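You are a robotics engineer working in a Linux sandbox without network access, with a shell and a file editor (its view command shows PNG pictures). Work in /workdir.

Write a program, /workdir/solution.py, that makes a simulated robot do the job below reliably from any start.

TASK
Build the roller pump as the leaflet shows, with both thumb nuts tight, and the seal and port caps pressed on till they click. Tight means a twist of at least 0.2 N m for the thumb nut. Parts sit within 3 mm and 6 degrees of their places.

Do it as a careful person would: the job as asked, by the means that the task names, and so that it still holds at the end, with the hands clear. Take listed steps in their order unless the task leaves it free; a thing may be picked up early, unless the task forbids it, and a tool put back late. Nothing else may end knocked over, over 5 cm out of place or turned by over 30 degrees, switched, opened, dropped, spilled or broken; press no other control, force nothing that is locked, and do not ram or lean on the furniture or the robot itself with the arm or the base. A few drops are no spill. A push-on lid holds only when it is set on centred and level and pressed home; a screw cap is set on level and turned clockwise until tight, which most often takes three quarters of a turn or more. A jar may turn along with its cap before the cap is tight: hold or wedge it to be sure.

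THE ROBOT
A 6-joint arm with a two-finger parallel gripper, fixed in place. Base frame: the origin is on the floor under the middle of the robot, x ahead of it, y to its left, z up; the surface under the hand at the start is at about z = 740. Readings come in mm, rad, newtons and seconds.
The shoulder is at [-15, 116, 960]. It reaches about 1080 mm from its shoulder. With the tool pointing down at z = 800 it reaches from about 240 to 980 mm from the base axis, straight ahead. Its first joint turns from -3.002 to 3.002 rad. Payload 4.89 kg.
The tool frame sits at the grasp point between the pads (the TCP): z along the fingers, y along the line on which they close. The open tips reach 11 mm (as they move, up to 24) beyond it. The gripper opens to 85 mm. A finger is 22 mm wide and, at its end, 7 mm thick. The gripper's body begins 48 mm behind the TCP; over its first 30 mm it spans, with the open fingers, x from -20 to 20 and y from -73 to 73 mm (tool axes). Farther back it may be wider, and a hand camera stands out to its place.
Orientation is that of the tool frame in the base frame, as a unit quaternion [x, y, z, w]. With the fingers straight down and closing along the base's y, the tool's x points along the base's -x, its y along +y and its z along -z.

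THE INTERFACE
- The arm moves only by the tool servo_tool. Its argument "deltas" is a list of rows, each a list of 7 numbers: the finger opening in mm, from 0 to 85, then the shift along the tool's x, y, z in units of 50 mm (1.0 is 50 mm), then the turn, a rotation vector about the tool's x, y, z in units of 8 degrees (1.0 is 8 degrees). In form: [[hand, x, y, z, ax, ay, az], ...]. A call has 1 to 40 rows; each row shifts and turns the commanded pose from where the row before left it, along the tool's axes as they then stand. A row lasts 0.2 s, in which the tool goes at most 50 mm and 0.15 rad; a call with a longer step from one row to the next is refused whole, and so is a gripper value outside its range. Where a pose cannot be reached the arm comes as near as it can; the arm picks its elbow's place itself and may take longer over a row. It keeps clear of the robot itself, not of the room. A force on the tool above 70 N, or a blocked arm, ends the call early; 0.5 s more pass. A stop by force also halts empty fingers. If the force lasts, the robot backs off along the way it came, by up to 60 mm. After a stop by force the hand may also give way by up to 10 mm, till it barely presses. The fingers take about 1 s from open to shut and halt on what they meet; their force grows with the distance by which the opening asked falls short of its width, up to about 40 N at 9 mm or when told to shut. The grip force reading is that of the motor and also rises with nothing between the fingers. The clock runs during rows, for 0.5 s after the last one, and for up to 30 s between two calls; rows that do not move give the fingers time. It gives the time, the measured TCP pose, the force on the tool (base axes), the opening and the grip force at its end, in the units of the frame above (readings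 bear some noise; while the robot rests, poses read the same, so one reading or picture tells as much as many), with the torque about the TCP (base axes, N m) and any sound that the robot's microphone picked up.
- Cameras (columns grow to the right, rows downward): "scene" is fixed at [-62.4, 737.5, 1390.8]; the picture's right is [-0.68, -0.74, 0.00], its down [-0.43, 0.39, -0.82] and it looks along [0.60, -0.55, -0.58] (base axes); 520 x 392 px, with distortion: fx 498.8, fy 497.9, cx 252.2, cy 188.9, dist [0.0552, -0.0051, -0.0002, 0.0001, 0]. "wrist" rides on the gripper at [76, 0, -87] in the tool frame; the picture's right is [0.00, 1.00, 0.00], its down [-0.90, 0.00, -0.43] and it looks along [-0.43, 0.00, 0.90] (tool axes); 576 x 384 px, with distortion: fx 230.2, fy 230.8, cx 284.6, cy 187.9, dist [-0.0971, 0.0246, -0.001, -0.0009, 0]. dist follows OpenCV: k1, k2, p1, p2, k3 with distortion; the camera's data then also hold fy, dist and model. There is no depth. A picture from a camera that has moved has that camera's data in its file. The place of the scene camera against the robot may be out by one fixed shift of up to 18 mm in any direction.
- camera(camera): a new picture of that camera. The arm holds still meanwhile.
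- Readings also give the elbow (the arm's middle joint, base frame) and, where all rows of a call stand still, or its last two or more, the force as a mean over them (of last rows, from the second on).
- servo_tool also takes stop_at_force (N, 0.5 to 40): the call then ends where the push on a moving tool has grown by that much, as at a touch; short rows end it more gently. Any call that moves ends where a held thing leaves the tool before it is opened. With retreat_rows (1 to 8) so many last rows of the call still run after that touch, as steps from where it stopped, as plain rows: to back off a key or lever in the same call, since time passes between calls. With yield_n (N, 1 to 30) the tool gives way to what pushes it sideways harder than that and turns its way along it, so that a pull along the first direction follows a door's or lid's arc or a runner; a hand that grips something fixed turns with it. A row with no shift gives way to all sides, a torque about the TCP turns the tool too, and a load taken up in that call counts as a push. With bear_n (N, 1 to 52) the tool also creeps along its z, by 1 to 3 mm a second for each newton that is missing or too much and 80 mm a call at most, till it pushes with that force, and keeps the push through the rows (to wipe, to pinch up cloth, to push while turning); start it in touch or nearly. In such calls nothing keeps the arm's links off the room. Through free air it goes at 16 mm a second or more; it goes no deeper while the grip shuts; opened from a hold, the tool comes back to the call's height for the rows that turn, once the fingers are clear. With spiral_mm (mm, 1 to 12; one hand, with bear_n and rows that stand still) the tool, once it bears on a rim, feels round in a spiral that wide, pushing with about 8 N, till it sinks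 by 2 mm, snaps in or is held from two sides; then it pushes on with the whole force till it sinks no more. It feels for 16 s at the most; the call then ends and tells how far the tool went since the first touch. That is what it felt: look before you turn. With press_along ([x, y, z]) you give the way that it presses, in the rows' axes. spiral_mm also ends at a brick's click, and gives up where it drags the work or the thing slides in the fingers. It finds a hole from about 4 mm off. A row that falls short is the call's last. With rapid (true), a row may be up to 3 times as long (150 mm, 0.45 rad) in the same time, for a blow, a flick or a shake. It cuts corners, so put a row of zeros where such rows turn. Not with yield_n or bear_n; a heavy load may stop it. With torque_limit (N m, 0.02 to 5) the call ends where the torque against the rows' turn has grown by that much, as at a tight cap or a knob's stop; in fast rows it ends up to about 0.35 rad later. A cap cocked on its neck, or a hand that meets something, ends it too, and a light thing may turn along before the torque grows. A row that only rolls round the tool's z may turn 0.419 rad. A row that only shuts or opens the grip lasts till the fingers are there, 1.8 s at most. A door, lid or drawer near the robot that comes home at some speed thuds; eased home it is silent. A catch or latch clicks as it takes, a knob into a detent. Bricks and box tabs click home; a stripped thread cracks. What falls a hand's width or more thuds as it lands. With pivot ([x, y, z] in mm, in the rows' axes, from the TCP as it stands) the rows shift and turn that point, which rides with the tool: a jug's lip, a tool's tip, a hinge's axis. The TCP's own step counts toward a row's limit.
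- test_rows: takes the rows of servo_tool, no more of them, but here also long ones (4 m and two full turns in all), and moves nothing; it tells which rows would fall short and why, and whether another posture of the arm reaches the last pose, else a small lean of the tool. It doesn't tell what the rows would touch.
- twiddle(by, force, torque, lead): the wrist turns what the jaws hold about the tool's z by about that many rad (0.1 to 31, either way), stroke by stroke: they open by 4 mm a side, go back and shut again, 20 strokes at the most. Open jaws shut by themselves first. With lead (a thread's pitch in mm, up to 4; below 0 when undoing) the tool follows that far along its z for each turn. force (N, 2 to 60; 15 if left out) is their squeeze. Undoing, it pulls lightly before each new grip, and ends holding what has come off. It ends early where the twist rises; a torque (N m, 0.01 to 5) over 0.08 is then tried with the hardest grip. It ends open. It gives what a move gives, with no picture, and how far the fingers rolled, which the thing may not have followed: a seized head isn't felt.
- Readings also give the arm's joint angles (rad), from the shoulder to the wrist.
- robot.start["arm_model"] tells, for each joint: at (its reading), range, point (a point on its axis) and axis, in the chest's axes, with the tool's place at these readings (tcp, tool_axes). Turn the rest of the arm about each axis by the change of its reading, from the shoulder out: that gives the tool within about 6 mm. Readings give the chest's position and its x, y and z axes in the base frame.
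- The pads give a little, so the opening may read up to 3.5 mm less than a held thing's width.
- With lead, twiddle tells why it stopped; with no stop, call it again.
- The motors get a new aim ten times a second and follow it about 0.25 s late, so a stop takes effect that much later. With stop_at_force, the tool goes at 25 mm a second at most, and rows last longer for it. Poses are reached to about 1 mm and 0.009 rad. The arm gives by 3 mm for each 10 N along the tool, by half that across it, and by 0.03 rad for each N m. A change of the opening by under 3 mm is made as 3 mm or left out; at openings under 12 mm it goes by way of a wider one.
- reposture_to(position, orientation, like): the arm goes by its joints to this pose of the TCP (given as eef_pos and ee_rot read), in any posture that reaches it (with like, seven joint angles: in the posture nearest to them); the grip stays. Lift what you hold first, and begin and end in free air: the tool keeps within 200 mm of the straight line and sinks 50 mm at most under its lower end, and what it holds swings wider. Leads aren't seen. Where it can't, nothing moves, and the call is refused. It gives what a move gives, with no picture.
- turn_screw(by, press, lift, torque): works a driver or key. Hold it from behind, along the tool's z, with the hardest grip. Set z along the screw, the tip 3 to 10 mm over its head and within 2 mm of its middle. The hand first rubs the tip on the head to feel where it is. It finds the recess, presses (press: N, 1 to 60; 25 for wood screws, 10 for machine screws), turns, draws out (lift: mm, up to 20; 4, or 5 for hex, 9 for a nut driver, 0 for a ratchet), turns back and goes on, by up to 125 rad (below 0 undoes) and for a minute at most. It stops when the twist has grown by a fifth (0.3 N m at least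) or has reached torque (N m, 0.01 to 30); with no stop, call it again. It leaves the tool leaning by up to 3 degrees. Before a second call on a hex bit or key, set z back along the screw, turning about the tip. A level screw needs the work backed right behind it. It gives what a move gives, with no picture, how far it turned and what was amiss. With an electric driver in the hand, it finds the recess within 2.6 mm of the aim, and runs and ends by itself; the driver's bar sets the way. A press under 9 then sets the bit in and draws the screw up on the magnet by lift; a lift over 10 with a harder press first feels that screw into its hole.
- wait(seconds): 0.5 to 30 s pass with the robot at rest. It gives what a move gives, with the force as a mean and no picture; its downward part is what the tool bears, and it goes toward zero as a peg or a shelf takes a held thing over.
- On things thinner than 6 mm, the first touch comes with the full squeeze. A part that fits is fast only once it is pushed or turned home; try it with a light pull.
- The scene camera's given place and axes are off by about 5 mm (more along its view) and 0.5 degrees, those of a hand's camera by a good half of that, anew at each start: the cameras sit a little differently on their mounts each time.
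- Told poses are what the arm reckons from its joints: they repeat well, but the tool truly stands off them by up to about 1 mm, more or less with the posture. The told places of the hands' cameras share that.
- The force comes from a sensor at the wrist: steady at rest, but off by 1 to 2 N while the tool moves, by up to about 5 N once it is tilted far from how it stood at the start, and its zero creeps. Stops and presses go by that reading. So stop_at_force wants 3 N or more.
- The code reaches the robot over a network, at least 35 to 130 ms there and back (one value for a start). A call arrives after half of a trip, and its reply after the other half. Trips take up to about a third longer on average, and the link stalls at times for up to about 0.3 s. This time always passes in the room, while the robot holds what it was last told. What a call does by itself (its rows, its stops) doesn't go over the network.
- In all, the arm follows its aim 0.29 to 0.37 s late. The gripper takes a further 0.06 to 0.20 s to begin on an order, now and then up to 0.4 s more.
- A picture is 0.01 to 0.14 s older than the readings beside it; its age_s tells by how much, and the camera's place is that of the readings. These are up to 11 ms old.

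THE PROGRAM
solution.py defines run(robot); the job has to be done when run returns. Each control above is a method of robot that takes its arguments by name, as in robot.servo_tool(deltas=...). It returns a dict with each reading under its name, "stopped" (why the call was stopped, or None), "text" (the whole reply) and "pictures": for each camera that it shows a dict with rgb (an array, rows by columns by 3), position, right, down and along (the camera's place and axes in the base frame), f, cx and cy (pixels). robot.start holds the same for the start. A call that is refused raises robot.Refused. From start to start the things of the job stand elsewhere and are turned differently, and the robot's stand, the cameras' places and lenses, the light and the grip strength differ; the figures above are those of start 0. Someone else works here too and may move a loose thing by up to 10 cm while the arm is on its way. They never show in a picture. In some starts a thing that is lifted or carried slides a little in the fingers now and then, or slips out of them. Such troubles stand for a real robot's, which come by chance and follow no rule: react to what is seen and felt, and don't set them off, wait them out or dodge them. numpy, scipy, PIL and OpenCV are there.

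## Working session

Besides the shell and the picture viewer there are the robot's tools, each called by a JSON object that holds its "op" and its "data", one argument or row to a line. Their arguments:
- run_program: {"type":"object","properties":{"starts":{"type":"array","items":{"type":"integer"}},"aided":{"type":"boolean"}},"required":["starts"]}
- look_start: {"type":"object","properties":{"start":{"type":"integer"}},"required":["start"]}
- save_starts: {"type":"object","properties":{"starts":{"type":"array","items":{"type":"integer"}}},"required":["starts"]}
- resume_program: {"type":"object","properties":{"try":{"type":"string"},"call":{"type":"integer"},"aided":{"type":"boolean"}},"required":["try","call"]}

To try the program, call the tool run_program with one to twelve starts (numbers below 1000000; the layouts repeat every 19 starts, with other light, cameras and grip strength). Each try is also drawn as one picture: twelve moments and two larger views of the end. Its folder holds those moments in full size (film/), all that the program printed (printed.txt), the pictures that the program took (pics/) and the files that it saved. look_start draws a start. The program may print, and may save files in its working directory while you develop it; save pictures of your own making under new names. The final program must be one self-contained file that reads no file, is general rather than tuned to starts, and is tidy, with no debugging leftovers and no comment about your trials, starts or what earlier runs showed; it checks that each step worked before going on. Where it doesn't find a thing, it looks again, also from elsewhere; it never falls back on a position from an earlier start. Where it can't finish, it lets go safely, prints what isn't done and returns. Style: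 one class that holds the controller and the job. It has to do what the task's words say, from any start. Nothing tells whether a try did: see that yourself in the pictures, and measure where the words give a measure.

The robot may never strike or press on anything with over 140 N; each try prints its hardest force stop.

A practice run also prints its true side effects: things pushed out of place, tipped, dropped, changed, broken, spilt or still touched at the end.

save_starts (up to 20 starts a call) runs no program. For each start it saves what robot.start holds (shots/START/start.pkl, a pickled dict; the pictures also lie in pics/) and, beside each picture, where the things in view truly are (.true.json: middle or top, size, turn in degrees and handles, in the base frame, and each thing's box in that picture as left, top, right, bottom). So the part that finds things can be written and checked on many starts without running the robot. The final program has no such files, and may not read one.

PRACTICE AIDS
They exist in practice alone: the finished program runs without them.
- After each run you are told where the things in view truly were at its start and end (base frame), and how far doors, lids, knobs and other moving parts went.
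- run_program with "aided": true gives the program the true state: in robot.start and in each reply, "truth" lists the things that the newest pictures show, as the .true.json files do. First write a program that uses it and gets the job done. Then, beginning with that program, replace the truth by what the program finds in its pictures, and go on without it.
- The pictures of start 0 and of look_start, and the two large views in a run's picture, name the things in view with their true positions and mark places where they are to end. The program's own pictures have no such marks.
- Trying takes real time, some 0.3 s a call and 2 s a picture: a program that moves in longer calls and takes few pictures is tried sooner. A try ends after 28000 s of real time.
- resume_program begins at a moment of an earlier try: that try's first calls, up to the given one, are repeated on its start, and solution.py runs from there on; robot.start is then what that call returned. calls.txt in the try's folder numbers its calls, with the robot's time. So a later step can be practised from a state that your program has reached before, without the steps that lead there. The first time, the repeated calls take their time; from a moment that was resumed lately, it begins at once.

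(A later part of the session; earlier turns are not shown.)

```bash
cd /workdir && sed -n 1,450p src/c_robot.py
```

```text
# ---------------------------------------------------------------- the job

def step(shape, at, foot, entry, release, leeway, probe, force=15, clicks=False):
    """One part to put in, in the body's frame. foot: its height when home. entry: the height at which
    its foot first meets something. release: that at which it is let go, or up to leeway higher.
    probe: where its top is felt and pressed (x, y, height, opening). force: the hardest press."""
    return Record(kind=shape, at=at, foot=foot, entry=entry, release=release, leeway=leeway,
                  probe=probe, force=force, clicks=clicks)


LEAFLET_STEPS = (
    *(step(DOWEL, at, 24, BODY_TOP, 30, 6.5, (*at, 74, 0), 62) for at in DOWELS),
    step(BUSHING, (0, 0), 24, BODY_TOP, 33, 3.5, (0, 0, BODY_TOP, 0), 62),
    step(WEAR_PLATE, (0, 0), 38, STUD_TOP, 38, 3, (0, 18, 42, 0)),
    step(CAM_RING, (0, 0), 42, STUD_TOP, 42, 3, (24, 19, 66, 0)),
    step(ROTOR, (0, 0), 26, 66, 26, 4, (0, 0, 110, 0)),
    *(step(ROLLER, pocket, 42, 66, 54, 6, None) for pocket in (0, 1, 4, 2, 3)),
    step(COVER, (0, 0), 66, 110, 66, 3, (27, 18, 78, 0)),
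    *(step(WASHER, at, 78, STUD_TOP, 79, 4, (*at, 82, 12)) for at in STUDS),
    *(step(NUT, at, 82, STUD_TOP, 86, 7, (*at, 97, 0), 0) for at in STUDS),
    step(SEAL, (0, 0), 78.6, 110, 79, 4, (0, 0, 91.6, 16), 60, clicks=True),
    *(step(CAP, at, 45.2, PORT_TOP, 46, 5, (*at, 63.2, 0), 60, clicks=True) for at in PORTS))
THREAD_PITCH, NUT_TORQUE = 1.25, 0.35
ATTEMPTS = 8
NEAR_GRID = (-75, 75), (-130, 0, 130)  # spots of a search: how far ahead of its middle, and how far aside
TABLE_GRID = (-185, -25, 135), range(450, -601, -175)
WIDE_GRID = (-230, -100, 50, 200, 330), range(620, -800, -170)


class PumpBuilder:
    """Drives the arm and does the job. A step that goes amiss raises RuntimeError and is tried anew."""

    def __init__(self, robot):
        self.robot = robot
        self.shoulder = np.add(robot.start["chest position"], robot.start["arm_model"]["point"][0])
        self.reading, self.tool = robot.start, pose_of(robot.start)
        self.aim, self.hand = self.tool.copy(), min(85.0, robot.start["opening"])
        self.mount = np.eye(4)
        self.table, self.table_colour = 740.0, None
        self.body = self.held = None
        self.to_do, self.fixed, self.loose, self.lost = list(LEAFLET_STEPS), [], [], []
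        self.stock, self.misses, self.strayed = None, [], set()
        self.surveys, self.clicked = 0, False

    # ------------------------------------------------------------ moving

    def read(self, reply):
        self.reading, self.tool = reply, pose_of(reply)
        self.clicked |= bool(re.search("heard.*(snap|click)", reply["text"]))
        if self.held:
            self.held.thing.pose = self.tool @ self.held.offset
            if reply["opening"] < self.held.width - 4 or "left the tool" in (reply["stopped"] or ""):
                self.held.width = 0
                raise RuntimeError(f"the {self.held.thing.kind.name} slipped")

    def follow(self, poses, **options):
        """Sends the tool through the poses, one a row; tells whether it got to the last."""
        for first in range(0, len(poses), 40):
            part = poses[first:first + 40]
            steps = [inverse(before) @ after for before, after in zip([self.aim, *part], part)]
            rows = [[self.hand, *(each[:3, 3] / 50), *(rotation_of(each) / np.radians(8))] for each in steps]
            self.aim = part[-1]
            self.read(self.robot.servo_tool(deltas=np.array(rows).tolist(), **options))
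            if self.reading["stopped"]:
                return False
        return True

    def route(self, corners, stride):
        """Rows through the corners, eased at each."""
        poses = []
        for start, goal in zip(corners, corners[1:]):
            samples = between(self.shoulder, start, goal, np.linspace(0, 1, 9))
            turn = 8 * max(length(rotation_of(inverse(a) @ b)) for a, b in zip(samples, samples[1:]))
            rows = max(length(goal[:3, 3] - start[:3, 3]) / stride, turn / 0.12)
            if rows > 0.002:
                count = int(np.ceil(rows)) + 2
                pace = np.minimum(3, np.minimum(np.arange(count) + 1, count - np.arange(count)))
                poses += between(self.shoulder, start, goal, np.cumsum(pace) / pace.sum())
        return poses + [corners[-1]]

    def move(self, *corners, stride=15):
        """Moves through free air."""
        for _ in range(3):
            arrived = self.follow(self.route([self.aim, *corners], stride))
            miss = inverse(self.aim) @ self.tool
            if arrived and length(miss[:3, 3]) < 2.5 and length(rotation_of(miss)) < 0.018:
                self.aim = between(self.shoulder, self.aim, self.tool, [0.3])[0]
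                return
            self.aim, corners = self.tool.copy(), corners[-1:]
            if not arrived:
                break
        raise RuntimeError(f"the arm didn't get there: {self.reading['stopped']}")

    def settle(self, goal, point):
        """Works the play out of the joints, till a point of the tool stands right over its goal."""
        for _ in range(4):
            twist = rotation_of(goal @ inverse(self.tool))
            twist *= 0.7 * (length(twist) > 0.008)
            miss = carry(goal, point) - carry(self.tool, point)
            if length(miss[:2]) < 0.4 and not twist.any():
                break
            pivot = shifted(*carry(self.aim, point))
            self.follow([shifted(*miss[:2]) @ pivot @ turned(*twist) @ inverse(pivot) @ self.aim] * 2)

    def feel_along(self, way, force, stride=3.0):
        """Goes this way till the tool meets something; tells whether it did."""
        start, count = self.aim, int(length(way) / stride) + 1
        if self.follow([shifted(*way * (i + 1) / count) @ start for i in range(count)], stop_at_force=force):
            return False
        self.aim = shifted(*way * ((self.tool[:3, 3] - start[:3, 3]) @ way) / (way @ way)) @ start
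        return True

    def rise(self, height):
        self.move(shifted(z=height) @ self.aim, stride=10)

    def set_hand(self, opening):
        self.hand = opening
        self.follow([self.aim])

    def tip_height(self):
        return self.tool[2, 3] - tip_reach(self.reading["opening"]) - self.table

    # ------------------------------------------------------------ keeping clear

    def everything(self):
        """All known things, and the room over the pump while a tall part that may stand there is missing."""
        astray = self.stock and not self.held and any(map(self.lacking, (CAM_RING, ROTOR, COVER)))
        return self.fixed + self.loose + [Record(kind=HEAP, pose=self.body.pose)] * bool(astray)

    def gaps(self, poses, opening, things=None, load=None):
        """How far the hand and the arm stay from everything at these poses; None if out of reach."""
        things = self.everything() if things is None else things
        postures = [posture(self.shoulder, pose) for pose in poses]
        if not all(each.reachable for each in postures):
            return None
        points = hand_kind(round(opening)).points
        points = points if load is None else np.vstack([points, load])
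        hand, links = np.vstack([carry(pose, points) for pose in poses]), np.vstack([p.links for p in postures])
        return np.r_[np.minimum(distance(things, hand), hand[:, 2] - self.table),
                     np.minimum(distance(things, links, 99), links[:, 2] - self.table) - 58]

    def has_room(self, poses, opening, least, things=None, load=None):
        gaps = self.gaps(poses, opening, things, load)
        return gaps is not None and gaps.min() > least

    def best_pose(self, choices, opening, least, back_off=0, things=None):
        """Of (pose, label) pairs the one with most room and little turning, or None if none has room."""
        best, roll = (np.inf, None), posture(self.shoulder, self.tool).roll
        for pose, label in choices:
            poses = [shifted(z=z) @ pose for z in (2, 17, 35)]
            poses += [pose @ shifted(z=-back_off * share) for share in (0.4, 1) if back_off]
            if self.has_room(poses[:1], opening, least, things) and self.has_room(poses, opening, least, things):
                gaps, stance = self.gaps(poses, opening, things), posture(self.shoulder, pose)
                cost = ((9 - gaps).clip(0) ** 2).sum() + 30 * abs(stance.roll - roll) + 40 * abs(stance.roll)
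                cost += 3 * max(0, stance.span - 760)
                best = min(best, (cost, (pose, label)), key=lambda entry: entry[0])
        return best[1]

    def travel(self, goal, opening=None):
        """Goes up, across and down to the goal, as low as is safe. Empty fingers take the opening."""
        width, load, hang = max(self.hand, opening or 0), None, 25
        if self.held:
            width, load = self.reading["opening"], carry(inverse(self.tool), points_of(self.held.thing))
            hang = max(hang, -(load @ self.tool[2, :3]).min())
            load = np.vstack([load, load - self.bite() * self.tool[2, :3]])
        height = max(self.aim[2, 3], goal[2, 3], self.table + 100 + hang if apart(self.aim, goal) > 40 else 0)
        for extra, inward in sorted(product(range(0, 200, 15), (0, 60, 130)), key=sum):
            ends = [shifted(z=height + extra - pose[2, 3]) @ pose for pose in (self.aim, goal)]
            drawn = [shifted(*inward * unit((self.shoulder - end[:3, 3])[:2])) @ end for end in ends if inward]
            corners = [self.within_reach(ends[0], self.aim), *drawn, self.within_reach(ends[1], goal)]
            if self.has_room([corners[0], *self.route(corners, 25)], width, 6, load=load):
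                if opening is not None and opening != self.hand:
                    self.move(corners[0], stride=30)
                    self.hand = opening
                self.move(*corners, goal, stride=30 if self.held else 45)
                return
        raise RuntimeError("no free way there")

    def within_reach(self, high, low):
        """The highest pose from one down to the other that the arm reaches."""
        return next((pose for pose in np.linspace(high, low, 8) if posture(self.shoulder, pose).reachable), low)

    def bite(self):
        """How far the held thing reaches in between the fingers, and so how far it may slide down."""
        load = carry(inverse(self.tool), points_of(self.held.thing))
        return np.clip(tip_reach(self.reading["opening"]) - load[:, 2].min(), 8, 22)

    # ------------------------------------------------------------ looking

    def photo(self):
        picture = self.robot.camera(camera="wrist")["pictures"]["wrist"]
        return make_view(picture, self.tool, self.reading["opening"], self.mount)

    def look_at(self, spot, away=245, yaws=(0, 0.8, -0.8), leans=(0, 0.25, 0.5)):
        """A picture of the spot from the first pose that has room; a list, empty if none has."""
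        sight = carry(turned(y=-0.26), UP)
        for lean, farther, yaw in product(leans, (0, 45) if self.stock else (0,), yaws):
            pose = turned(z=yaw) @ turned(y=-lean) @ DOWN
            pose = shifted(*(spot - carry(pose, CAMERA_AT + (away + farther) * sight))) @ pose
            if self.has_room([pose], 0, 15) and posture(self.shoulder, pose).span < 795:
                self.travel(pose, 0)
                return [self.photo()]
        return []

    def find_large(self, views, shape, centre, half):
        """The best fitting fixture of a kind in the pictures, or None."""
        things = [Record(kind=shape, pose=pose, rest=shape.rests[0])
                  for pose in scan(views, shape, shape.rests[0], centre, half, self.table)[:6]]
        for thing in things:
            thing.share = fit(views, thing, [], [5, 5, 0, 0, 0, 0.05], reaches=(6, 4, 2.5, 2))
            thing.share *= tint_share(views, thing, [], self.table_colour) > 0.4
        best = max(things, key=lambda thing: thing.share, default=None)
        return best if best and best.share > 0.3 else None

    def get_bearings(self):
        """Finds the pump body and the fixtures from high up, and calibrates the camera on the body."""
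        views, centre, half = [], self.shoulder[:2] + [680, 100], np.array([400, 720])
        for radii, angles in (((480, 720), (0.75, 0.15, -0.45)), ((380, 620), (-0.75, -0.15, 0.45, 1.0))):
            for row, radius in enumerate(radii):
                for angle in angles[::-1 if row else 1]:
                    place = self.shoulder[:2] + radius * np.array([np.cos(angle), np.sin(angle)])
                    self.hand = 0
                    self.move(shifted(*place, self.table + 310) @ DOWN, stride=45)
                    views.append(self.photo())
            self.table_colour = np.median(np.vstack([view.image[150:210, 150:420] for view in views]), (0, 1))
            self.body = self.find_large(views, BODY, centre, half)
            if self.body:
                break
        else:
            raise RuntimeError("the pump body is nowhere to be seen")
        behind = self.body.pose[:2, 3] + [210, 0], np.array([150, 450])
        self.fixed = [thing for thing in (self.body, self.find_large(views, LEAFLET, *behind)) if thing]
        self.calibrate(views)
        self.fixed += filter(None, (self.find_large(views, shape, centre, half) for shape in (TRAY, STAND)))

    def calibrate(self, far_views):
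        """Fits the body and the camera's mount to pictures from all round, and feels the body's height."""
        views = []
        for along, yaw, away, lean in ((0, 0, 240, 0.35), (90, -0.8, 260, 0), (0, -1.6, 200, 0), (-60, -2.3, 200, 0),
                                       (-110, 0, 200, 0), (110, 0, 200, 0), (-90, 0.8, 260, 0), (60, 2.3, 200, 0),
                                       (0, 1.6, 200, 0)):
            views += self.look_at(carry(self.body.pose, [along, 0, BODY_TOP]), away, (yaw,), (lean, 0.3))
        slack, mount_slack = [5, 5, 2, 0, 0, 0.05], [4, 4, 3, 0.01, 0.01, 0.01]
        if fit(views, self.body, [], slack, None, (8, 6, 4, 2.5, 1.5), mount_slack) < LIKELY:
            raise RuntimeError("the pump body doesn't show clearly")
        self.table = self.body.pose[2, 3]
        self.table += self.feel_top(0, 20, BODY_TOP, 0) - BODY_TOP
        self.rise(30)
        self.body.pose[2, 3], slack[2] = self.table, 0
        for view in far_views:
            view.pose = view.told @ inverse(views[0].told) @ views[0].pose
        fit(views + far_views, self.body, [], slack, None, (2.5, 2.5, 1.5), mount_slack)
        self.mount = inverse(views[0].told) @ views[0].pose
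        around = carry(self.body.pose, [(x, y, 0) for x in range(-300, 300, 10) for y in range(-200, 100, 10)])
        self.table_colour = np.median(colours(views, around, self.fixed), 0)

    def look_closer(self, thing, far_views=()):
        """Judges a doubtful thing anew, by close pictures from several sides."""
        sides = ((1.5, 1), (0.5, 0), (-0.5, 0), (-1.5, -1)) if thing.rest == "askew" else ((0.7, 0), (-0.7, 0))
        views = [view for yaws in sides for view in self.look_at(middle_of(thing), 190, yaws)]
        views += far_views if len(views) < len(sides) else ()
        thing.share = judge(views, thing, self.all_but(thing), self.table_colour, 2 + (thing.rest == "askew"))

    def still_there(self, thing, views, slack=2):
        """Fits a loose thing to new pictures, if they show it."""
        before = thing.pose
        if judge(views, thing, self.all_but(thing), self.table_colour, slack) > FAINT:
            return True
        thing.pose = before
        return False

    def is_scenery(self, thing):
        """Whether the first pictures show the same in this place, though all parts of the kind then lay elsewhere."""
        places = [place for shape, place in self.stock.parts if shape is thing.kind] if self.stock else []
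        if len(places) < thing.kind.count or length(places - middle_of(thing)).min() < 12:
            return False
        then = Record(kind=thing.kind, pose=thing.pose, rest=thing.rest)
        return judge(self.stock.views, then, self.stock.fixtures, self.table_colour) > 0.55 * thing.share

    def times_missed(self, thing, within=4):
        return sum(length(middle_of(thing) - miss) < within for miss in self.misses)

    def is_credible(self, thing):
        return (thing.share > SURE or self.times_missed(thing) < 2) and not self.is_scenery(thing)

    def confirmed(self, found, wanted, views, least, suspicious):
        """So many of the finds as are wanted, the best after a closer look at the doubtful ones."""
        checked = []
        for thing in islice(filter(self.is_credible, found), wanted + 3):
            if sum(other.share > SURE for other in checked) < wanted:
                if thing.share < SURE or suspicious:
                    self.look_closer(thing, views)
                steel = thing.kind in (DOWEL, ROLLER) and thing.rest != "askew"
                if thing.share > (least if steel else LIKELY) and self.is_credible(thing):
                    thing.share -= 0.05 * self.times_missed(thing)
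                    checked.append(thing)
        return distinct(checked)[:wanted]

    def survey(self, centre, grid, sought=None, least=LIKELY):
        """Looks at the table round the centre, each time from another side, and notes the parts there.
        The sought kind may rest in any way; least is how sure a steel rod has to be. Gives the pictures."""
        spots = [np.r_[centre + [x, y], self.table] for row, x in enumerate(grid[0]) for y in grid[1][::(-1) ** row]]
        leaflet = [thing for thing in self.fixed if thing.kind is LEAFLET]
        spots = np.array([spot for spot in spots if distance(leaflet, spot[None])[0] > -30]).reshape(-1, 3)
        if sought and len(spots):
            spots[distance([self.body], spots) < 20, 2] += BODY_TOP
        yaws, self.surveys = np.roll([0, 0.6, -0.6], self.surveys), self.surveys + 1
        views = [view for spot in spots for view in self.look_at(spot, yaws=yaws)]
        if not views:
            return views
        scene = (spots[:, :2].min(0) - 110, spots[:, :2].max(0) + 130), self.table, self.table_colour
        for thing in self.loose:
            if length((middle_of(thing) - spots)[:, :2]).min() < 125 and not self.still_there(thing, views):
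                self.lose(thing)
        for shape in filter(self.lacking, PARTS):
            known, wanted = self.fixed + self.loose, self.lacking(shape)
            found = detect(views, shape, wanted, known, *scene, self.is_credible)
            if shape is sought:
                found = distinct(found + detect_askew(views, shape, known, *scene, self.open_places(shape)))
            self.loose += self.confirmed(found, wanted, views, least, shape is sought)
        return views

    def take_stock(self):
        """Surveys the table. The plate rest's wide-set ribs lie under the washers, its close-set ones under the plate."""
        views = self.survey(self.body.pose[:2, 3], TABLE_GRID)
        self.stock = Record(views=views, fixtures=list(self.fixed),
                            parts=[(thing.kind, middle_of(thing)) for thing in self.loose])
        for stand in (thing for thing in self.fixed if thing.kind is STAND):
            lead = sum(carry(inverse(stand.pose), middle_of(thing))[0] * (1 if thing.kind is WEAR_PLATE else -1)
                       for thing in self.loose
                       if thing.kind in (WEAR_PLATE, WASHER) and distance([stand], middle_of(thing)[None])[0] < 20)
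            stand.pose = stand.pose @ turned(z=np.pi * (lead < 0))

    def all_but(self, thing):
        return [other for other in self.fixed + self.loose if other is not thing]

    def lacking(self, shape):
        return max(0, shape.count - sum(thing.kind is shape for thing in self.fixed + self.loose))

    def forget(self, thing):
        self.loose = [other for other in self.loose if other is not thing]

    def lose(self, thing):
        self.forget(thing)
        self.lost.append(thing)

    def miss(self, thing):
        """Notes that the thing couldn't be taken where it seemed to be."""
        self.misses.append(middle_of(thing))
        self.lose(thing)

    def is_on_pump(self, thing):
        x, y, z = carry(inverse(self.body.pose), points_of(thing)).T
        return bool(((np.abs(x) < 107) & (np.abs(y) < 45) & (z > BODY_TOP - 3)).any())

    def look_for_lost(self):
        """Looks for each lost thing round where it was last known to be."""
        for thing in list(self.lost):
            self.strayed.add(thing.kind.name)
            if self.lacking(thing.kind):
                self.survey(middle_of(thing)[:2], NEAR_GRID, thing.kind)
            self.lost = [other for other in self.lost if other is not thing]

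    def find(self, shape):
        """A loose part of the kind, first of all one that lies on the pump. It is looked for ever more widely."""
        self.look_for_lost()
        for grid, least in ((None, None), (TABLE_GRID, LIKELY), (WIDE_GRID, LIKELY), (TABLE_GRID, FAINT)):
            if least == FAINT:
                self.misses = []
            if grid:
                self.survey(self.body.pose[:2, 3], grid, shape, least)
            found = [thing for thing in self.loose if thing.kind is shape]
            if found:
                return max(found, key=lambda thing: (self.is_on_pump(thing), thing.share))
        raise LookupError(f"the {shape.name} is nowhere to be seen")

    # ------------------------------------------------------------ taking and putting down

    def headings(self, thing, count):
        """So many yaws all round, squared up with the thing or, if it is round, with its nearest neighbour."""
        if thing.kind.fold != 1:
            above = middle_of(thing)[None] + 5 * UP
            thing = min((other for other in self.fixed + self.loose if other.kind.tops),
                        key=lambda other: distance([other], above, 99)[0])
        return yaw_of(thing.pose) + np.linspace(0, TURN, count, False)

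    def lying_grips(self, thing):
        """Grips with the hand leaning toward the thing's top, from which it can be stood up; then upright
        ones, by its sides and by its ends. Gives each batch with its width."""
        shape, (width, heights) = thing.kind, thing.kind.grip
        along = heights[0] + 4 if shape is ROTOR else max(16, shape.height / 2)
        middle, depth = shape.height / 2, min(shape.solids[0, 3] - 1.5, 11) * UP
        ends = [thing.pose]
        if shape.rests is ROLLS and shape is not ROTOR:
            ends.append(thing.pose @ shifted(z=shape.height) @ turned(x=np.pi))

        def grips(spots, lean, offset, rolls=(0, np.pi), across=width, swings=(0,)):
            return across, [(tips_at(carry(pose, spot * UP) - depth, np.arctan2(*-pose[1::-1, 2]) + swing, lean, offset,
                                     across) @ turned(z=roll), pose)
                            for pose, spot, swing, roll in product(ends, spots, swings, rolls)]

        for lean, roll in ((0.87, 0), (0.78, 0), (0.7, np.pi)):
            yield grips([along], lean, 11, [roll])
        if shape is ROTOR:
            yield grips([54, 3], 0, 0)
            return
        for spots in ([middle], [middle / 2, 1.5 * middle], [-2, 2 * middle + 2]):
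            yield grips(spots, 0, 0)
        for lean, offset in ((0, 0), (0, 5), (0, 9), (0.35, 9)):
            yield grips([middle], lean, offset, across=shape.height, swings=(TURN / 4, -TURN / 4))

    def standing_grips(self, thing):
        """Grips from straight above, then off the middle of the pads, then with the hand leaning."""
        shape, (width, heights) = thing.kind, thing.kind.grip
        offsets = ((5, -5), (7.5, -7.5)) if shape is ROLLER else ((0,), (4, -4))
        ways = [(0, height, each) for each in offsets for height in heights]
        ways += [(side * lean, max(heights[0], (11 - offset) * np.sin(lean) + 0.6), (side * offset,))
                 for lean, offset in ((0.3, 5), (0.15, -7.5), (0.5, 5), (0.7, 5)) for side in (1, -1)]
        foot, yaws = thing.pose[:3, 3], self.headings(thing, 2 if shape.fold == 1 else 24)
        if thing.rest == "inverted":
            ways, foot = [(lean, 9.5, (0,)) for lean in (0.78, -0.78)], foot - shape.height * UP
        for lean, height, each in ways:
            if height < shape.height - 2.5:
                yield width, [(tips_at(foot + height * UP, yaw, lean, offset, width), thing.pose)
                              for yaw in yaws for offset in each]

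    def other_grips(self, thing):
        """Grips across any two opposite faces, however the thing rests; the deepest first."""
        for bite, leans, (face, width, closings) in product((12, 5, 2.5), ((0,), (0.4, -0.4), (0.75, -0.75)),
                                                            faces_of(thing)):
            for stations in ((0,), (0.6, -0.6), (1, -1)):
                tools = [pinch(face, width, *way, bite) for way in product(closings, leans, stations)]
                yield width, [(tool, thing.pose) for tool in tools
                              if ways_to_rest(thing.kind, inverse(thing.pose) @ tool)]

    def plan_grip(self, thing):
        """The handiest grip with room round it: the tool's pose, the width and the opening before; or None."""
        usual = {"askew": [], "lying": [self.lying_grips]}.get(thing.rest, [self.standing_grips])
        for grips, least in product([*usual, self.other_grips], (2.2, 1.2)):
            for (width, choices), spare in product(grips(thing), (16, 10, 7)):
                lower = shifted(z=tip_reach(width) - tip_reach(width + spare))
                best = self.best_pose([(tool @ lower, pose) for tool, pose in choices], width + spare, least, 45)
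                if best:
                    thing.pose = best[1]
                    return best[0] @ inverse(lower), width, width + spare
        return None

    def drag(self, thing):
```

```bash
cd /workdir && sed -n 451,900p src/c_robot.py
```

```text
        """Presses the shut finger tips on the middle of a thing and draws it to where there is more room, and nearer
        the arm if it is far out. A lying thing goes lengthwise if it can. Tells whether there was room to."""
        def cost(shift):
            reach = length((top + shift - self.shoulder)[:2])
            amiss = max(0, reach - 800, 450 - reach, self.body.pose[0, 3] - 180 - (top + shift)[0])
            rolling = length(np.cross(thing.pose[:3, 2], unit(shift))) * (thing.rest == "lying")
            room = min(30, distance(others, points + shift, 30).min())
            return 0.3 * amiss + 0.05 * length(shift) + 15 * rolling - room

        others, points, top = self.all_but(thing), points_of(thing), middle_of(thing)
        top[2] = points[length((points - top)[:, :2]) < 6, 2].max()
        tightest = min(0, distance(others, points).min()) - 0.5
        yaws = np.r_[self.headings(thing, 24), np.arctan2(*thing.pose[1::-1, 2]) + [0, np.pi]]
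        for shift in sorted((far * turned(z=yaw)[:3, 0] for far in (40, 80, 150) for yaw in yaws), key=cost):
            path = np.linspace(0 * shift, shift, int(length(shift) / 6))
            if distance(others, np.vstack([points + UP + each for each in path])).min() < tightest:
                continue
            for lean, swing in product((0, 0.35, 0.55, 0.7), np.array([2, 0, 1, 3]) * TURN / 4):
                start = tips_at(top, np.arctan2(shift[1], shift[0]) + swing, lean, 11 * (lean > 0), 0)
                if self.has_room([shifted(*each) @ start for each in (30 * UP, *path)], 0, 1.5, others):
                    self.travel(shifted(z=30) @ start, 0)
                    self.miss(thing)
                    if self.feel_along(-UP * (45 if thing.kind.tops else 33), 6):
                        self.follow([shifted(z=-1) @ self.aim])
                    self.feel_along(shift, 25, 5)
                    thing.pose = shifted(*(self.tool - start)[:2, 3]) @ thing.pose
                    self.rise(40)
                    return True
        return False

    def pick(self, thing, tool, width, opening):
        """Looks at the thing from close by, takes it, checks its width and lifts it."""
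        grip = inverse(thing.pose) @ tool
        self.travel(tool @ shifted(z=-45), opening)
        if not self.still_there(thing, [self.photo()], 3) and not self.times_missed(thing):
            self.miss(thing)
            raise RuntimeError(f"the {thing.kind.name} isn't where it was")
        tool = thing.pose @ grip
        self.move(tool @ shifted(z=-30))
        self.settle(tool @ shifted(z=-30), [0, 0, 24])
        self.feel_along(tool[:3, 2] * (tool[:3, 2] @ (tool[:3, 3] - self.tool[:3, 3])), 7, 5)
        for squeeze in (width - 7, 0) if abs(tool[2, 1]) > 0.1 and width > 10 else (0,):
            if length(tool[:3, 3] - self.tool[:3, 3]) < 3.5 and self.reading["opening"] > width - 3.5:
                self.set_hand(squeeze)
        if self.hand or abs(self.reading["opening"] - width) > 2.5:
            self.miss(thing)
            self.set_hand(opening)
            self.move(tool @ shifted(z=-45))
            raise RuntimeError(f"the fingers missed the {thing.kind.name}")
        self.forget(thing)
        self.held = Record(thing=thing, offset=squared_up(thing, self.tool), width=self.reading["opening"])
        if thing.kind is NUT and self.job_under(thing):
            self.unscrew()
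        self.rise(20)

    def check_held(self, view):
        """Takes into account how the held thing has slid, if the picture shows that it has; tells how far."""
        held = self.held.thing
        slack = [3, 0.5, 3, 0.02, 0.1, 0.02] if held.kind.fold == 1 else [2, 0.3, 2, 0, 0.05, 0]
        fits = [Record(kind=held.kind, pose=shifted(z=-drop) @ held.pose) for drop in (0, *np.arange(7, self.bite(), 4))]
        for each in fits:
            each.share = fit([view], each, self.fixed, slack, self.tool @ shifted(z=18), (6, 4, 2.5, 1.5, 1.5))
        seen = max(fits, key=lambda each: each.share - 0.3 * (each is not fits[0]))
        before, now = (carry(thing.pose, held.kind.edges[:, :3]) for thing in (held, seen))
        shown = visible(view, before, [held], held)
        moved = length(project(view, now) - project(view, before))[shown]
        if seen.share < (LIKELY if seen is fits[0] else SURE) or (moved > 2.5).sum() <= 0.2 * len(moved):
            return 0.0
        self.held.offset, held.pose = inverse(self.tool) @ seen.pose, seen.pose
        return length(now - before).max()

    def let_go(self, spare=7):
        thing, width, self.held = self.held.thing, self.held.width, None
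        self.set_hand(min(85, width + spare))
        return thing

    def free_spots(self):
        """Spots on the table, well within reach and clear of everything, the nearest first."""
        spots = self.body.pose[:3, 3] + [(x, y, 0) for x in range(-180, 121, 40) for y in range(-440, 401, 40)]
        room = distance(self.fixed + self.loose, spots, 99) > 45
        spots = spots[room & (np.abs(length((spots - self.shoulder)[:, :2]) - 640) < 180)]
        return spots[np.argsort(length(spots - self.tool[:3, 3]))]

    def plan_set_down(self):
        """The tool's pose that puts the held thing on the table, and its rest there: upright if the grip allows,
        else so that there is room to turn it further."""
        shape, hold, opening = self.held.thing.kind, inverse(self.held.offset), self.reading["opening"] + 9
        points = np.vstack([skin(shape.solids, 8), carry(hold @ shifted(z=1), skin(hand_solids(opening)[:2], 20))])
        for rest, resting in [*ways_to_rest(shape, hold), ("askew", DOWN @ self.held.offset)]:
            resting = shifted(*-carry(resting, shape.solids[0, :3])[:2], -carry(resting, points)[:, 2].min()) @ resting
            for spot in self.free_spots():
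                poses = [shifted(*spot) @ turned(z=yaw) @ resting for yaw in np.linspace(0, TURN, 12, False)]
                choices = [(pose @ hold, None) for pose in poses
                           if distance(self.fixed + self.loose, carry(pose, points)).min() > 18
                           and self.can_turn_further(Record(kind=shape, pose=pose, rest=rest))]
                best = self.best_pose(choices, opening, 2.5, 45)
                if best:
                    return best[0], rest
        raise RuntimeError(f"no room to put the {shape.name} down")

    def can_turn_further(self, thing):
        """Whether there is room for the leaning grip that a thing needs unless it is upright."""
        if thing.rest not in ("lying", "inverted"):
            return True
        grips = self.lying_grips(thing) if thing.rest == "lying" else self.standing_grips(thing)
        return any(self.best_pose(choices, width + 12, 2.2, 45) for width, choices in islice(grips, 2))

    def set_down(self):
        """Puts the held thing on the table, upright if the grip allows, and looks how it has come to rest."""
        shape, (tool, rest) = self.held.thing.kind, self.plan_set_down()
        self.travel(shifted(z=self.bite() + 8) @ tool)
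        self.feel_along(-UP * (self.bite() + 18), 4, 1.5)
        thing = self.let_go(9)
        thing.rest = rest
        if rest != "askew":
            thing.pose[2, 3] = self.table + rest_pose(shape, rest)[2, 3]
        self.loose.append(thing)
        self.move(self.aim @ shifted(z=-45))
        if rest in ("askew", *likely_rests(shape)):
            self.look_closer(thing)
            if thing.share < LIKELY:
                self.lose(thing)

    def neighbours(self, thing):
        """The loose things close to this one, the closest first."""
        gaps = [(distance([other], points_of(thing)).min(), other) for other in self.loose if other is not thing]
        return [other for gap, other in sorted(gaps, key=lambda entry: entry[0]) if gap < 22]

    def obstacles(self, wanted):
        """The other loose things that lie on the wanted part or on the pump."""
        riders = [other for other in self.neighbours(wanted) if wanted.kind.tops or other.kind.tops
                  if distance([wanted], middle_of(other)[None] - 12 * UP)[0] < 3
                  and middle_of(other)[2] > middle_of(wanted)[2] + 3]
        return riders + [other for other in self.loose if other is not wanted and self.is_on_pump(other)]

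    def fetch(self, wanted):
        """Takes the part in an upright grip, or else does something toward that: stands it up, clears other things
        away or drags it. Tells whether it is now held."""
        first = (self.obstacles(wanted) or [wanted])[0]
        if self.times_missed(first, 15) % 3 == 2 and not self.is_on_pump(first) and self.drag(first):
            return False
        for thing in [first, *self.neighbours(first)]:
            grip = self.plan_grip(thing)
            if grip:
                self.pick(thing, *grip)
                if thing is wanted and thing.rest != "askew" and self.held.offset[2, 2] < -0.995:
                    return True
                self.set_down()
                return False
        if not self.drag(first):
            self.miss(first)
            raise RuntimeError(f"no room to take the {first.kind.name}")
        return False

    # ------------------------------------------------------------ putting in

    def push(self, lowest, most):
        """Presses down in small steps, keeping the side load off, till the tips are this low, the force
        is this high or something clicks. Gives how low the tips got and leaves the tool unloaded."""
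        start, hold, zero = self.aim, self.tool[:2, 3], np.array(self.reading["force"]) * [1, 1, 0]
        pan = posture(self.shoulder, start).pan
        side, depth, load = np.zeros(2), 0.0, 0.0
        while load < most and self.tip_height() > lowest and not self.clicked and depth < 60:
            depth += np.clip(0.35 * (most - load), 1, 3)
            goal = shifted(*(side - 0.05 * load * np.array([np.cos(pan), np.sin(pan)])), -depth) @ start
            wiggle = [shifted(*xy) @ goal for xy in ((1, 0), (0, 1), (-1, 0), (0, -1))] if load > 0.55 * most else []
            if not self.follow(wiggle + [goal] * 2):
                self.aim = self.tool.copy()
                return self.tip_height()
            force = self.reading["force"] - zero
            side += 0.5 * (hold - self.tool[:2, 3]) + 0.06 * force[:2]
            load = force[2]
        reached = self.tip_height()
        self.follow(self.route([self.aim, shifted(z=self.tool[2, 3] + 0.5 - start[2, 3]) @ start], 8))
        return reached

    def bear(self, **options):
        """Lets the tool bear down by itself, then takes the load off."""
        self.follow([self.aim] * 6, **options)
        self.aim = shifted(z=-0.4 * max(0, self.reading["force"][2])) @ self.tool
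        self.follow([self.tool] * 2)

    def over_pump(self, point, opening, above):
        """Takes the finger tips so far above a point of the pump; gives the tool's pose with the tips at it."""
        choices = [(tips_at(point, yaw, 0, 0, opening), None) for yaw in self.headings(self.body, 24)]
        best = self.best_pose(choices, opening, 0.5, things=self.fixed)
        if best is None:
            raise RuntimeError("no room for the fingers over the pump")
        self.travel(shifted(z=above) @ best[0], opening)
        self.settle(shifted(z=above) @ best[0], [0, 0, 24])
        return best[0]

    def feel_top(self, x, y, height, opening):
        """Feels with the finger tips how high the pump is at this place of the body."""
        self.over_pump(carry(self.body.pose, [x, y, height + 3]), opening, 14)
        self.feel_along(-25 * UP, 4, 2)
        return self.tip_height()

    def rotor(self):
        return next(thing for thing in self.fixed if thing.kind is ROTOR)

    def place_of(self, job):
        """The pose that the part has when it is home."""
        if job.kind is not ROLLER:
            return self.body.pose @ shifted(*job.at, job.foot)
        angle = wrapped(yaw_of(inverse(self.body.pose) @ self.rotor().pose), TURN / 5) + job.at * TURN / 5
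        return self.body.pose @ turned(z=angle) @ shifted(14.7 + 0.3 * np.cos(angle), 0, job.foot)

    def open_places(self, shape):
        """Poses that a part of the kind would have if it had fallen into its place, or part of the way."""
        return [shifted(z=proud) @ self.place_of(job) @ turned(z=yaw)
                for job in self.to_do if job.kind is shape and shape is self.to_do[0].kind
                for proud in np.arange(0, job.entry - job.foot + 1, 7)
                for yaw in ((0, 0.42, -0.42) if shape is ROTOR else (0,))]

    def job_under(self, thing):
        """The step in whose place a loose part sits, well past its entry, or None."""
        for job in self.to_do:
            if job.kind is thing.kind and job.kind is self.to_do[0].kind:
                off = inverse(self.place_of(job)) @ thing.pose
                highest = {ROLLER.name: 4, ROTOR.name: 8}.get(job.kind.name, job.entry - job.foot - 4)
                if (length(off[:2, 3]) < 3.5 and off[2, 3] < highest and off[2, 2] > 0.96 and
                        (job.kind.fold != 1 or off[0, 0] > 0.96)):
                    return job
        return None

    def insert(self, job):
        """Carries the held part over its place and lowers it in, feeling for the way if it must."""
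        def tool_at(height, place):
            return shifted(z=height - job.foot) @ place @ inverse(self.held.offset)

        def to_go():
            return self.held.thing.pose[2, 3] - self.table - job.release

        places = [self.place_of(job) @ turned(z=yaw) for yaw in np.linspace(0, TURN, job.kind.fold or 36, False)]
        for _ in range(3):
            best = self.best_pose([(tool_at(job.release, place), place) for place in places],
                                  self.held.width + 7, 0.3, things=self.fixed)
            if best is None:
                raise RuntimeError(f"no room to put the {job.kind.name} in with this grip")
            self.travel(tool_at(job.entry + 6 + self.bite(), best[1]))
            view = self.photo()
            if self.check_held(view) < 3:
                break
        seen = Record(kind=BODY, pose=self.body.pose)
        fit([view], seen, self.fixed[1:] + [self.held.thing], [0.5, 0.5, 0, 0, 0, 0], reaches=(2.5, 1.5))
        place = seen.pose @ inverse(self.body.pose) @ best[1]
        self.move(tool_at(job.entry + 4, place))
        self.settle(tool_at(job.entry + 4, place), self.held.offset[:3, 3])
        self.clicked = False
        stuck = 0
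        while to_go() > job.leeway:
            before = to_go()
            if stuck == 0:
                self.feel_along(-UP * (before + (0 if job.kind in (ROLLER, BUSHING) else 3)), 6)
            elif stuck == 1:
                self.bear(bear_n=10)
                if to_go() > job.leeway:
                    self.check_held(self.photo())
            elif stuck < 4:
                self.bear(bear_n=20 if job.kind in (DOWEL, BUSHING) else 11, spiral_mm=4)
            else:
                raise RuntimeError(f"the {job.kind.name} won't go in")
            stuck = 0 if stuck and to_go() < before - 1.5 else stuck + 1

    def twiddle(self, sense, goal, **options):
        """Turns the gripped nut along its thread till the wrist's stop has this in it; tells whether it did."""
        self.held = None
        for _ in range(5):
            self.read(self.robot.twiddle(by=31 * sense, lead=THREAD_PITCH * sense, **options))
            self.aim, self.hand = self.tool.copy(), self.reading["opening"]
            if goal in (self.reading["stopped"] or ""):
                return True
        return False

    def unscrew(self):
        """Takes the held nut off its stud."""
        held = self.held
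        if not self.twiddle(-1, "off"):
            self.lose(held.thing)
            raise RuntimeError("the thumb nut won't come off")
        self.set_hand(0)
        self.held = held

    def look_into_ring(self, side):
        """A picture of the rotor from the side of this pose, to which the rotor's turn is fitted."""
        rotor, offset = self.rotor(), side[:3, 3] - self.body.pose[:3, 3]
        yaw = np.arctan2(-offset[1], -offset[0])
        views = self.look_at(carry(rotor.pose, 40 * UP), 185, wrapped(yaw + np.array([0, 0.6, -0.6, 1.2, -1.2])))
        others, found = self.all_but(rotor), []
        for turn in (0,) if self.fixed[-1].kind is ROLLER else (0, 0.25, -0.25, 0.5, -0.5):
            seen = Record(kind=ROTOR, pose=rotor.pose @ turned(z=turn))
            found.append((fit(views, seen, others, [0.3, 0.3, 0, 0, 0, 0.1]) - 0.1 * bool(turn), seen.pose))
        rotor.pose = max(found, key=lambda entry: entry[0])[1]
        return views

    def pocket_is_full(self, job):
        """Whether a roller's grey top shows in the pocket, where else the brass wear plate does."""
        views = self.look_into_ring(self.place_of(job))
        top = np.vstack([arc(radius, ROLLER.height + 0.2)[:, :3] for radius in (1.5, 3, 4)])
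        roller = Record(kind=ROLLER, pose=self.place_of(job))
        return tint_share(views, roller, self.fixed, self.table_colour, top) > 0.45

    def true_rotor(self):
        """Turns the rotor by its shaft till its pockets stand as the leaflet shows them."""
        for _ in range(3):
            self.look_into_ring(self.tool @ shifted(x=CAMERA_AT[0]))
            askew = wrapped(yaw_of(inverse(self.body.pose) @ self.rotor().pose), TURN / 5)
            if abs(askew) < 0.035:
                return
            shaft = carry(self.body.pose, [0, 0, 100])
            tool = self.over_pump(shaft, 26, 20)
            self.move(tool)
            self.settle(tool, [0, 0, 24])
            self.set_hand(0)
            self.move(self.aim @ turned(z=askew))
            self.set_hand(26)
            self.rise(20)
            for thing in self.fixed:
                if thing.kind in (ROTOR, ROLLER):
                    thing.pose = self.body.pose @ turned(z=-askew) @ inverse(self.body.pose) @ thing.pose

    def press_home(self, job, proud):
        """Feels how far the part stands too high, and presses it down if it does or has yet to click."""
        x, y, height, opening = job.probe
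        proud = self.feel_top(x, y, height + proud, opening) - height
        for _ in range(3):
            if job.force and proud > -2 and not self.clicked and (proud > 1 or job.clicks):
                proud = self.push(height - 2 if job.clicks else height + 0.3, job.force) - height
        self.rise(15)
        return proud

    def drive_home(self, job, thing, fast=True):
        """Drives home a part that is in its place and checks that it is home. If not, it is loose again."""
        home = self.place_of(job)
        proud = 0 if job.kind in (NUT, ROLLER) else max(0, thing.pose[2, 3] - home[2, 3])
        thing.pose = shifted(z=proud) @ home
        self.lose(thing)
        self.fixed.append(thing)
        try:
            proud = self.press_home(job, proud) if job.probe else 0 if self.pocket_is_full(job) else -np.inf
        finally:
            self.fixed.pop()
        if proud < -2:
            self.misses.append(middle_of(thing))
            raise RuntimeError(f"the {job.kind.name} isn't in its place")
        thing.pose = shifted(z=max(0, proud)) @ home
        self.lost.pop()
        if not fast or proud > (0.8 if job.clicks and not self.clicked else 2):
            thing.rest, thing.share = "stuck", 1.0
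            self.loose.append(thing)
            raise RuntimeError(f"the {job.kind.name} isn't home")
        self.fixed.append(thing)
        self.loose = [other for other in self.loose if not is_double(other, [thing])]
        self.to_do = [other for other in self.to_do if other is not job]

    def seat(self, job):
        """Lets go of the part that has gone in, a dowel once it sticks and a nut once it is tight."""
        thing, fast = self.held.thing, True
        if job.kind is DOWEL:
            self.push(self.tip_height() - 7, 18)
        self.lost.append(thing)
        if job.kind is NUT:
            fast = self.twiddle(1, "torque asked", torque=NUT_TORQUE)
        else:
            self.let_go()
        self.rise(12)
        self.lost.pop()
        self.drive_home(job, thing, fast)

    # ------------------------------------------------------------ the whole job

    def recover(self):
        """After a mishap: gets the hand up and empty."""
        self.aim = self.tool.copy()
        self.rise(max(10, self.table + 150 - self.tool[2, 3]))
        if self.held and self.reading["opening"] < 2.5:
            self.lose(self.held.thing)
            self.held = None
        if self.held:
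            self.held.width = self.reading["opening"]
            self.set_down()

    def persist(self, action, *arguments):
        """Tries the action till it works."""
        for failures in range(ATTEMPTS):
            try:
                if failures:
                    self.recover()
                return action(*arguments)
            except (RuntimeError, self.robot.Refused) as trouble:
                print(f"{trouble}; trying again")
        raise LookupError("too many attempts failed")

    def put_in(self, job):
        """Puts in a part of the job's kind. One that has fallen into a place of its kind is left there."""
        for _ in range(12):
            self.look_for_lost()
            if job.kind is ROLLER and ROLLER.name in self.strayed and self.pocket_is_full(job):
                return self.drive_home(job, Record(kind=ROLLER))
            part = self.find(job.kind)
            if part.kind is not NUT and part.rest != "stuck" and self.job_under(part):
                return self.drive_home(self.job_under(part), part)
            if self.fetch(part):
                self.insert(job)
                return self.seat(job)
        raise RuntimeError(f"no good grip on the {job.kind.name}")

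    def do(self, job):
        self.clicked = False
        if job.kind is COVER or job.kind is ROLLER and job.at == 0:
            self.persist(self.true_rotor)
        self.persist(self.put_in, job)

    def withdraw(self):
        """Leaves the hand empty and well above the work."""
        for action in (self.recover, self.lower_and_open, lambda: self.rise(80)):
            try:
                action()
            except (RuntimeError, self.robot.Refused) as trouble:
                print(trouble)
                self.aim = self.tool.copy()

    def lower_and_open(self):
        """Lets go of what can't be put down properly, as low as it gets."""
        if self.held:
            self.held.width = 0
            self.feel_along(-UP * self.tip_height(), 4)
            self.held = None
            self.set_hand(85)

    def build(self):
        try:
            self.persist(self.get_bearings)
            self.persist(self.take_stock)
            while self.to_do:
                self.do(self.to_do[0])
            print("The pump is built.")
        except LookupError as trouble:
            print(f"Stopped: {trouble}. Not put in: {', '.join(job.kind.name for job in self.to_do)}.")
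        self.withdraw()


def run(robot):
    PumpBuilder(robot).build()
```

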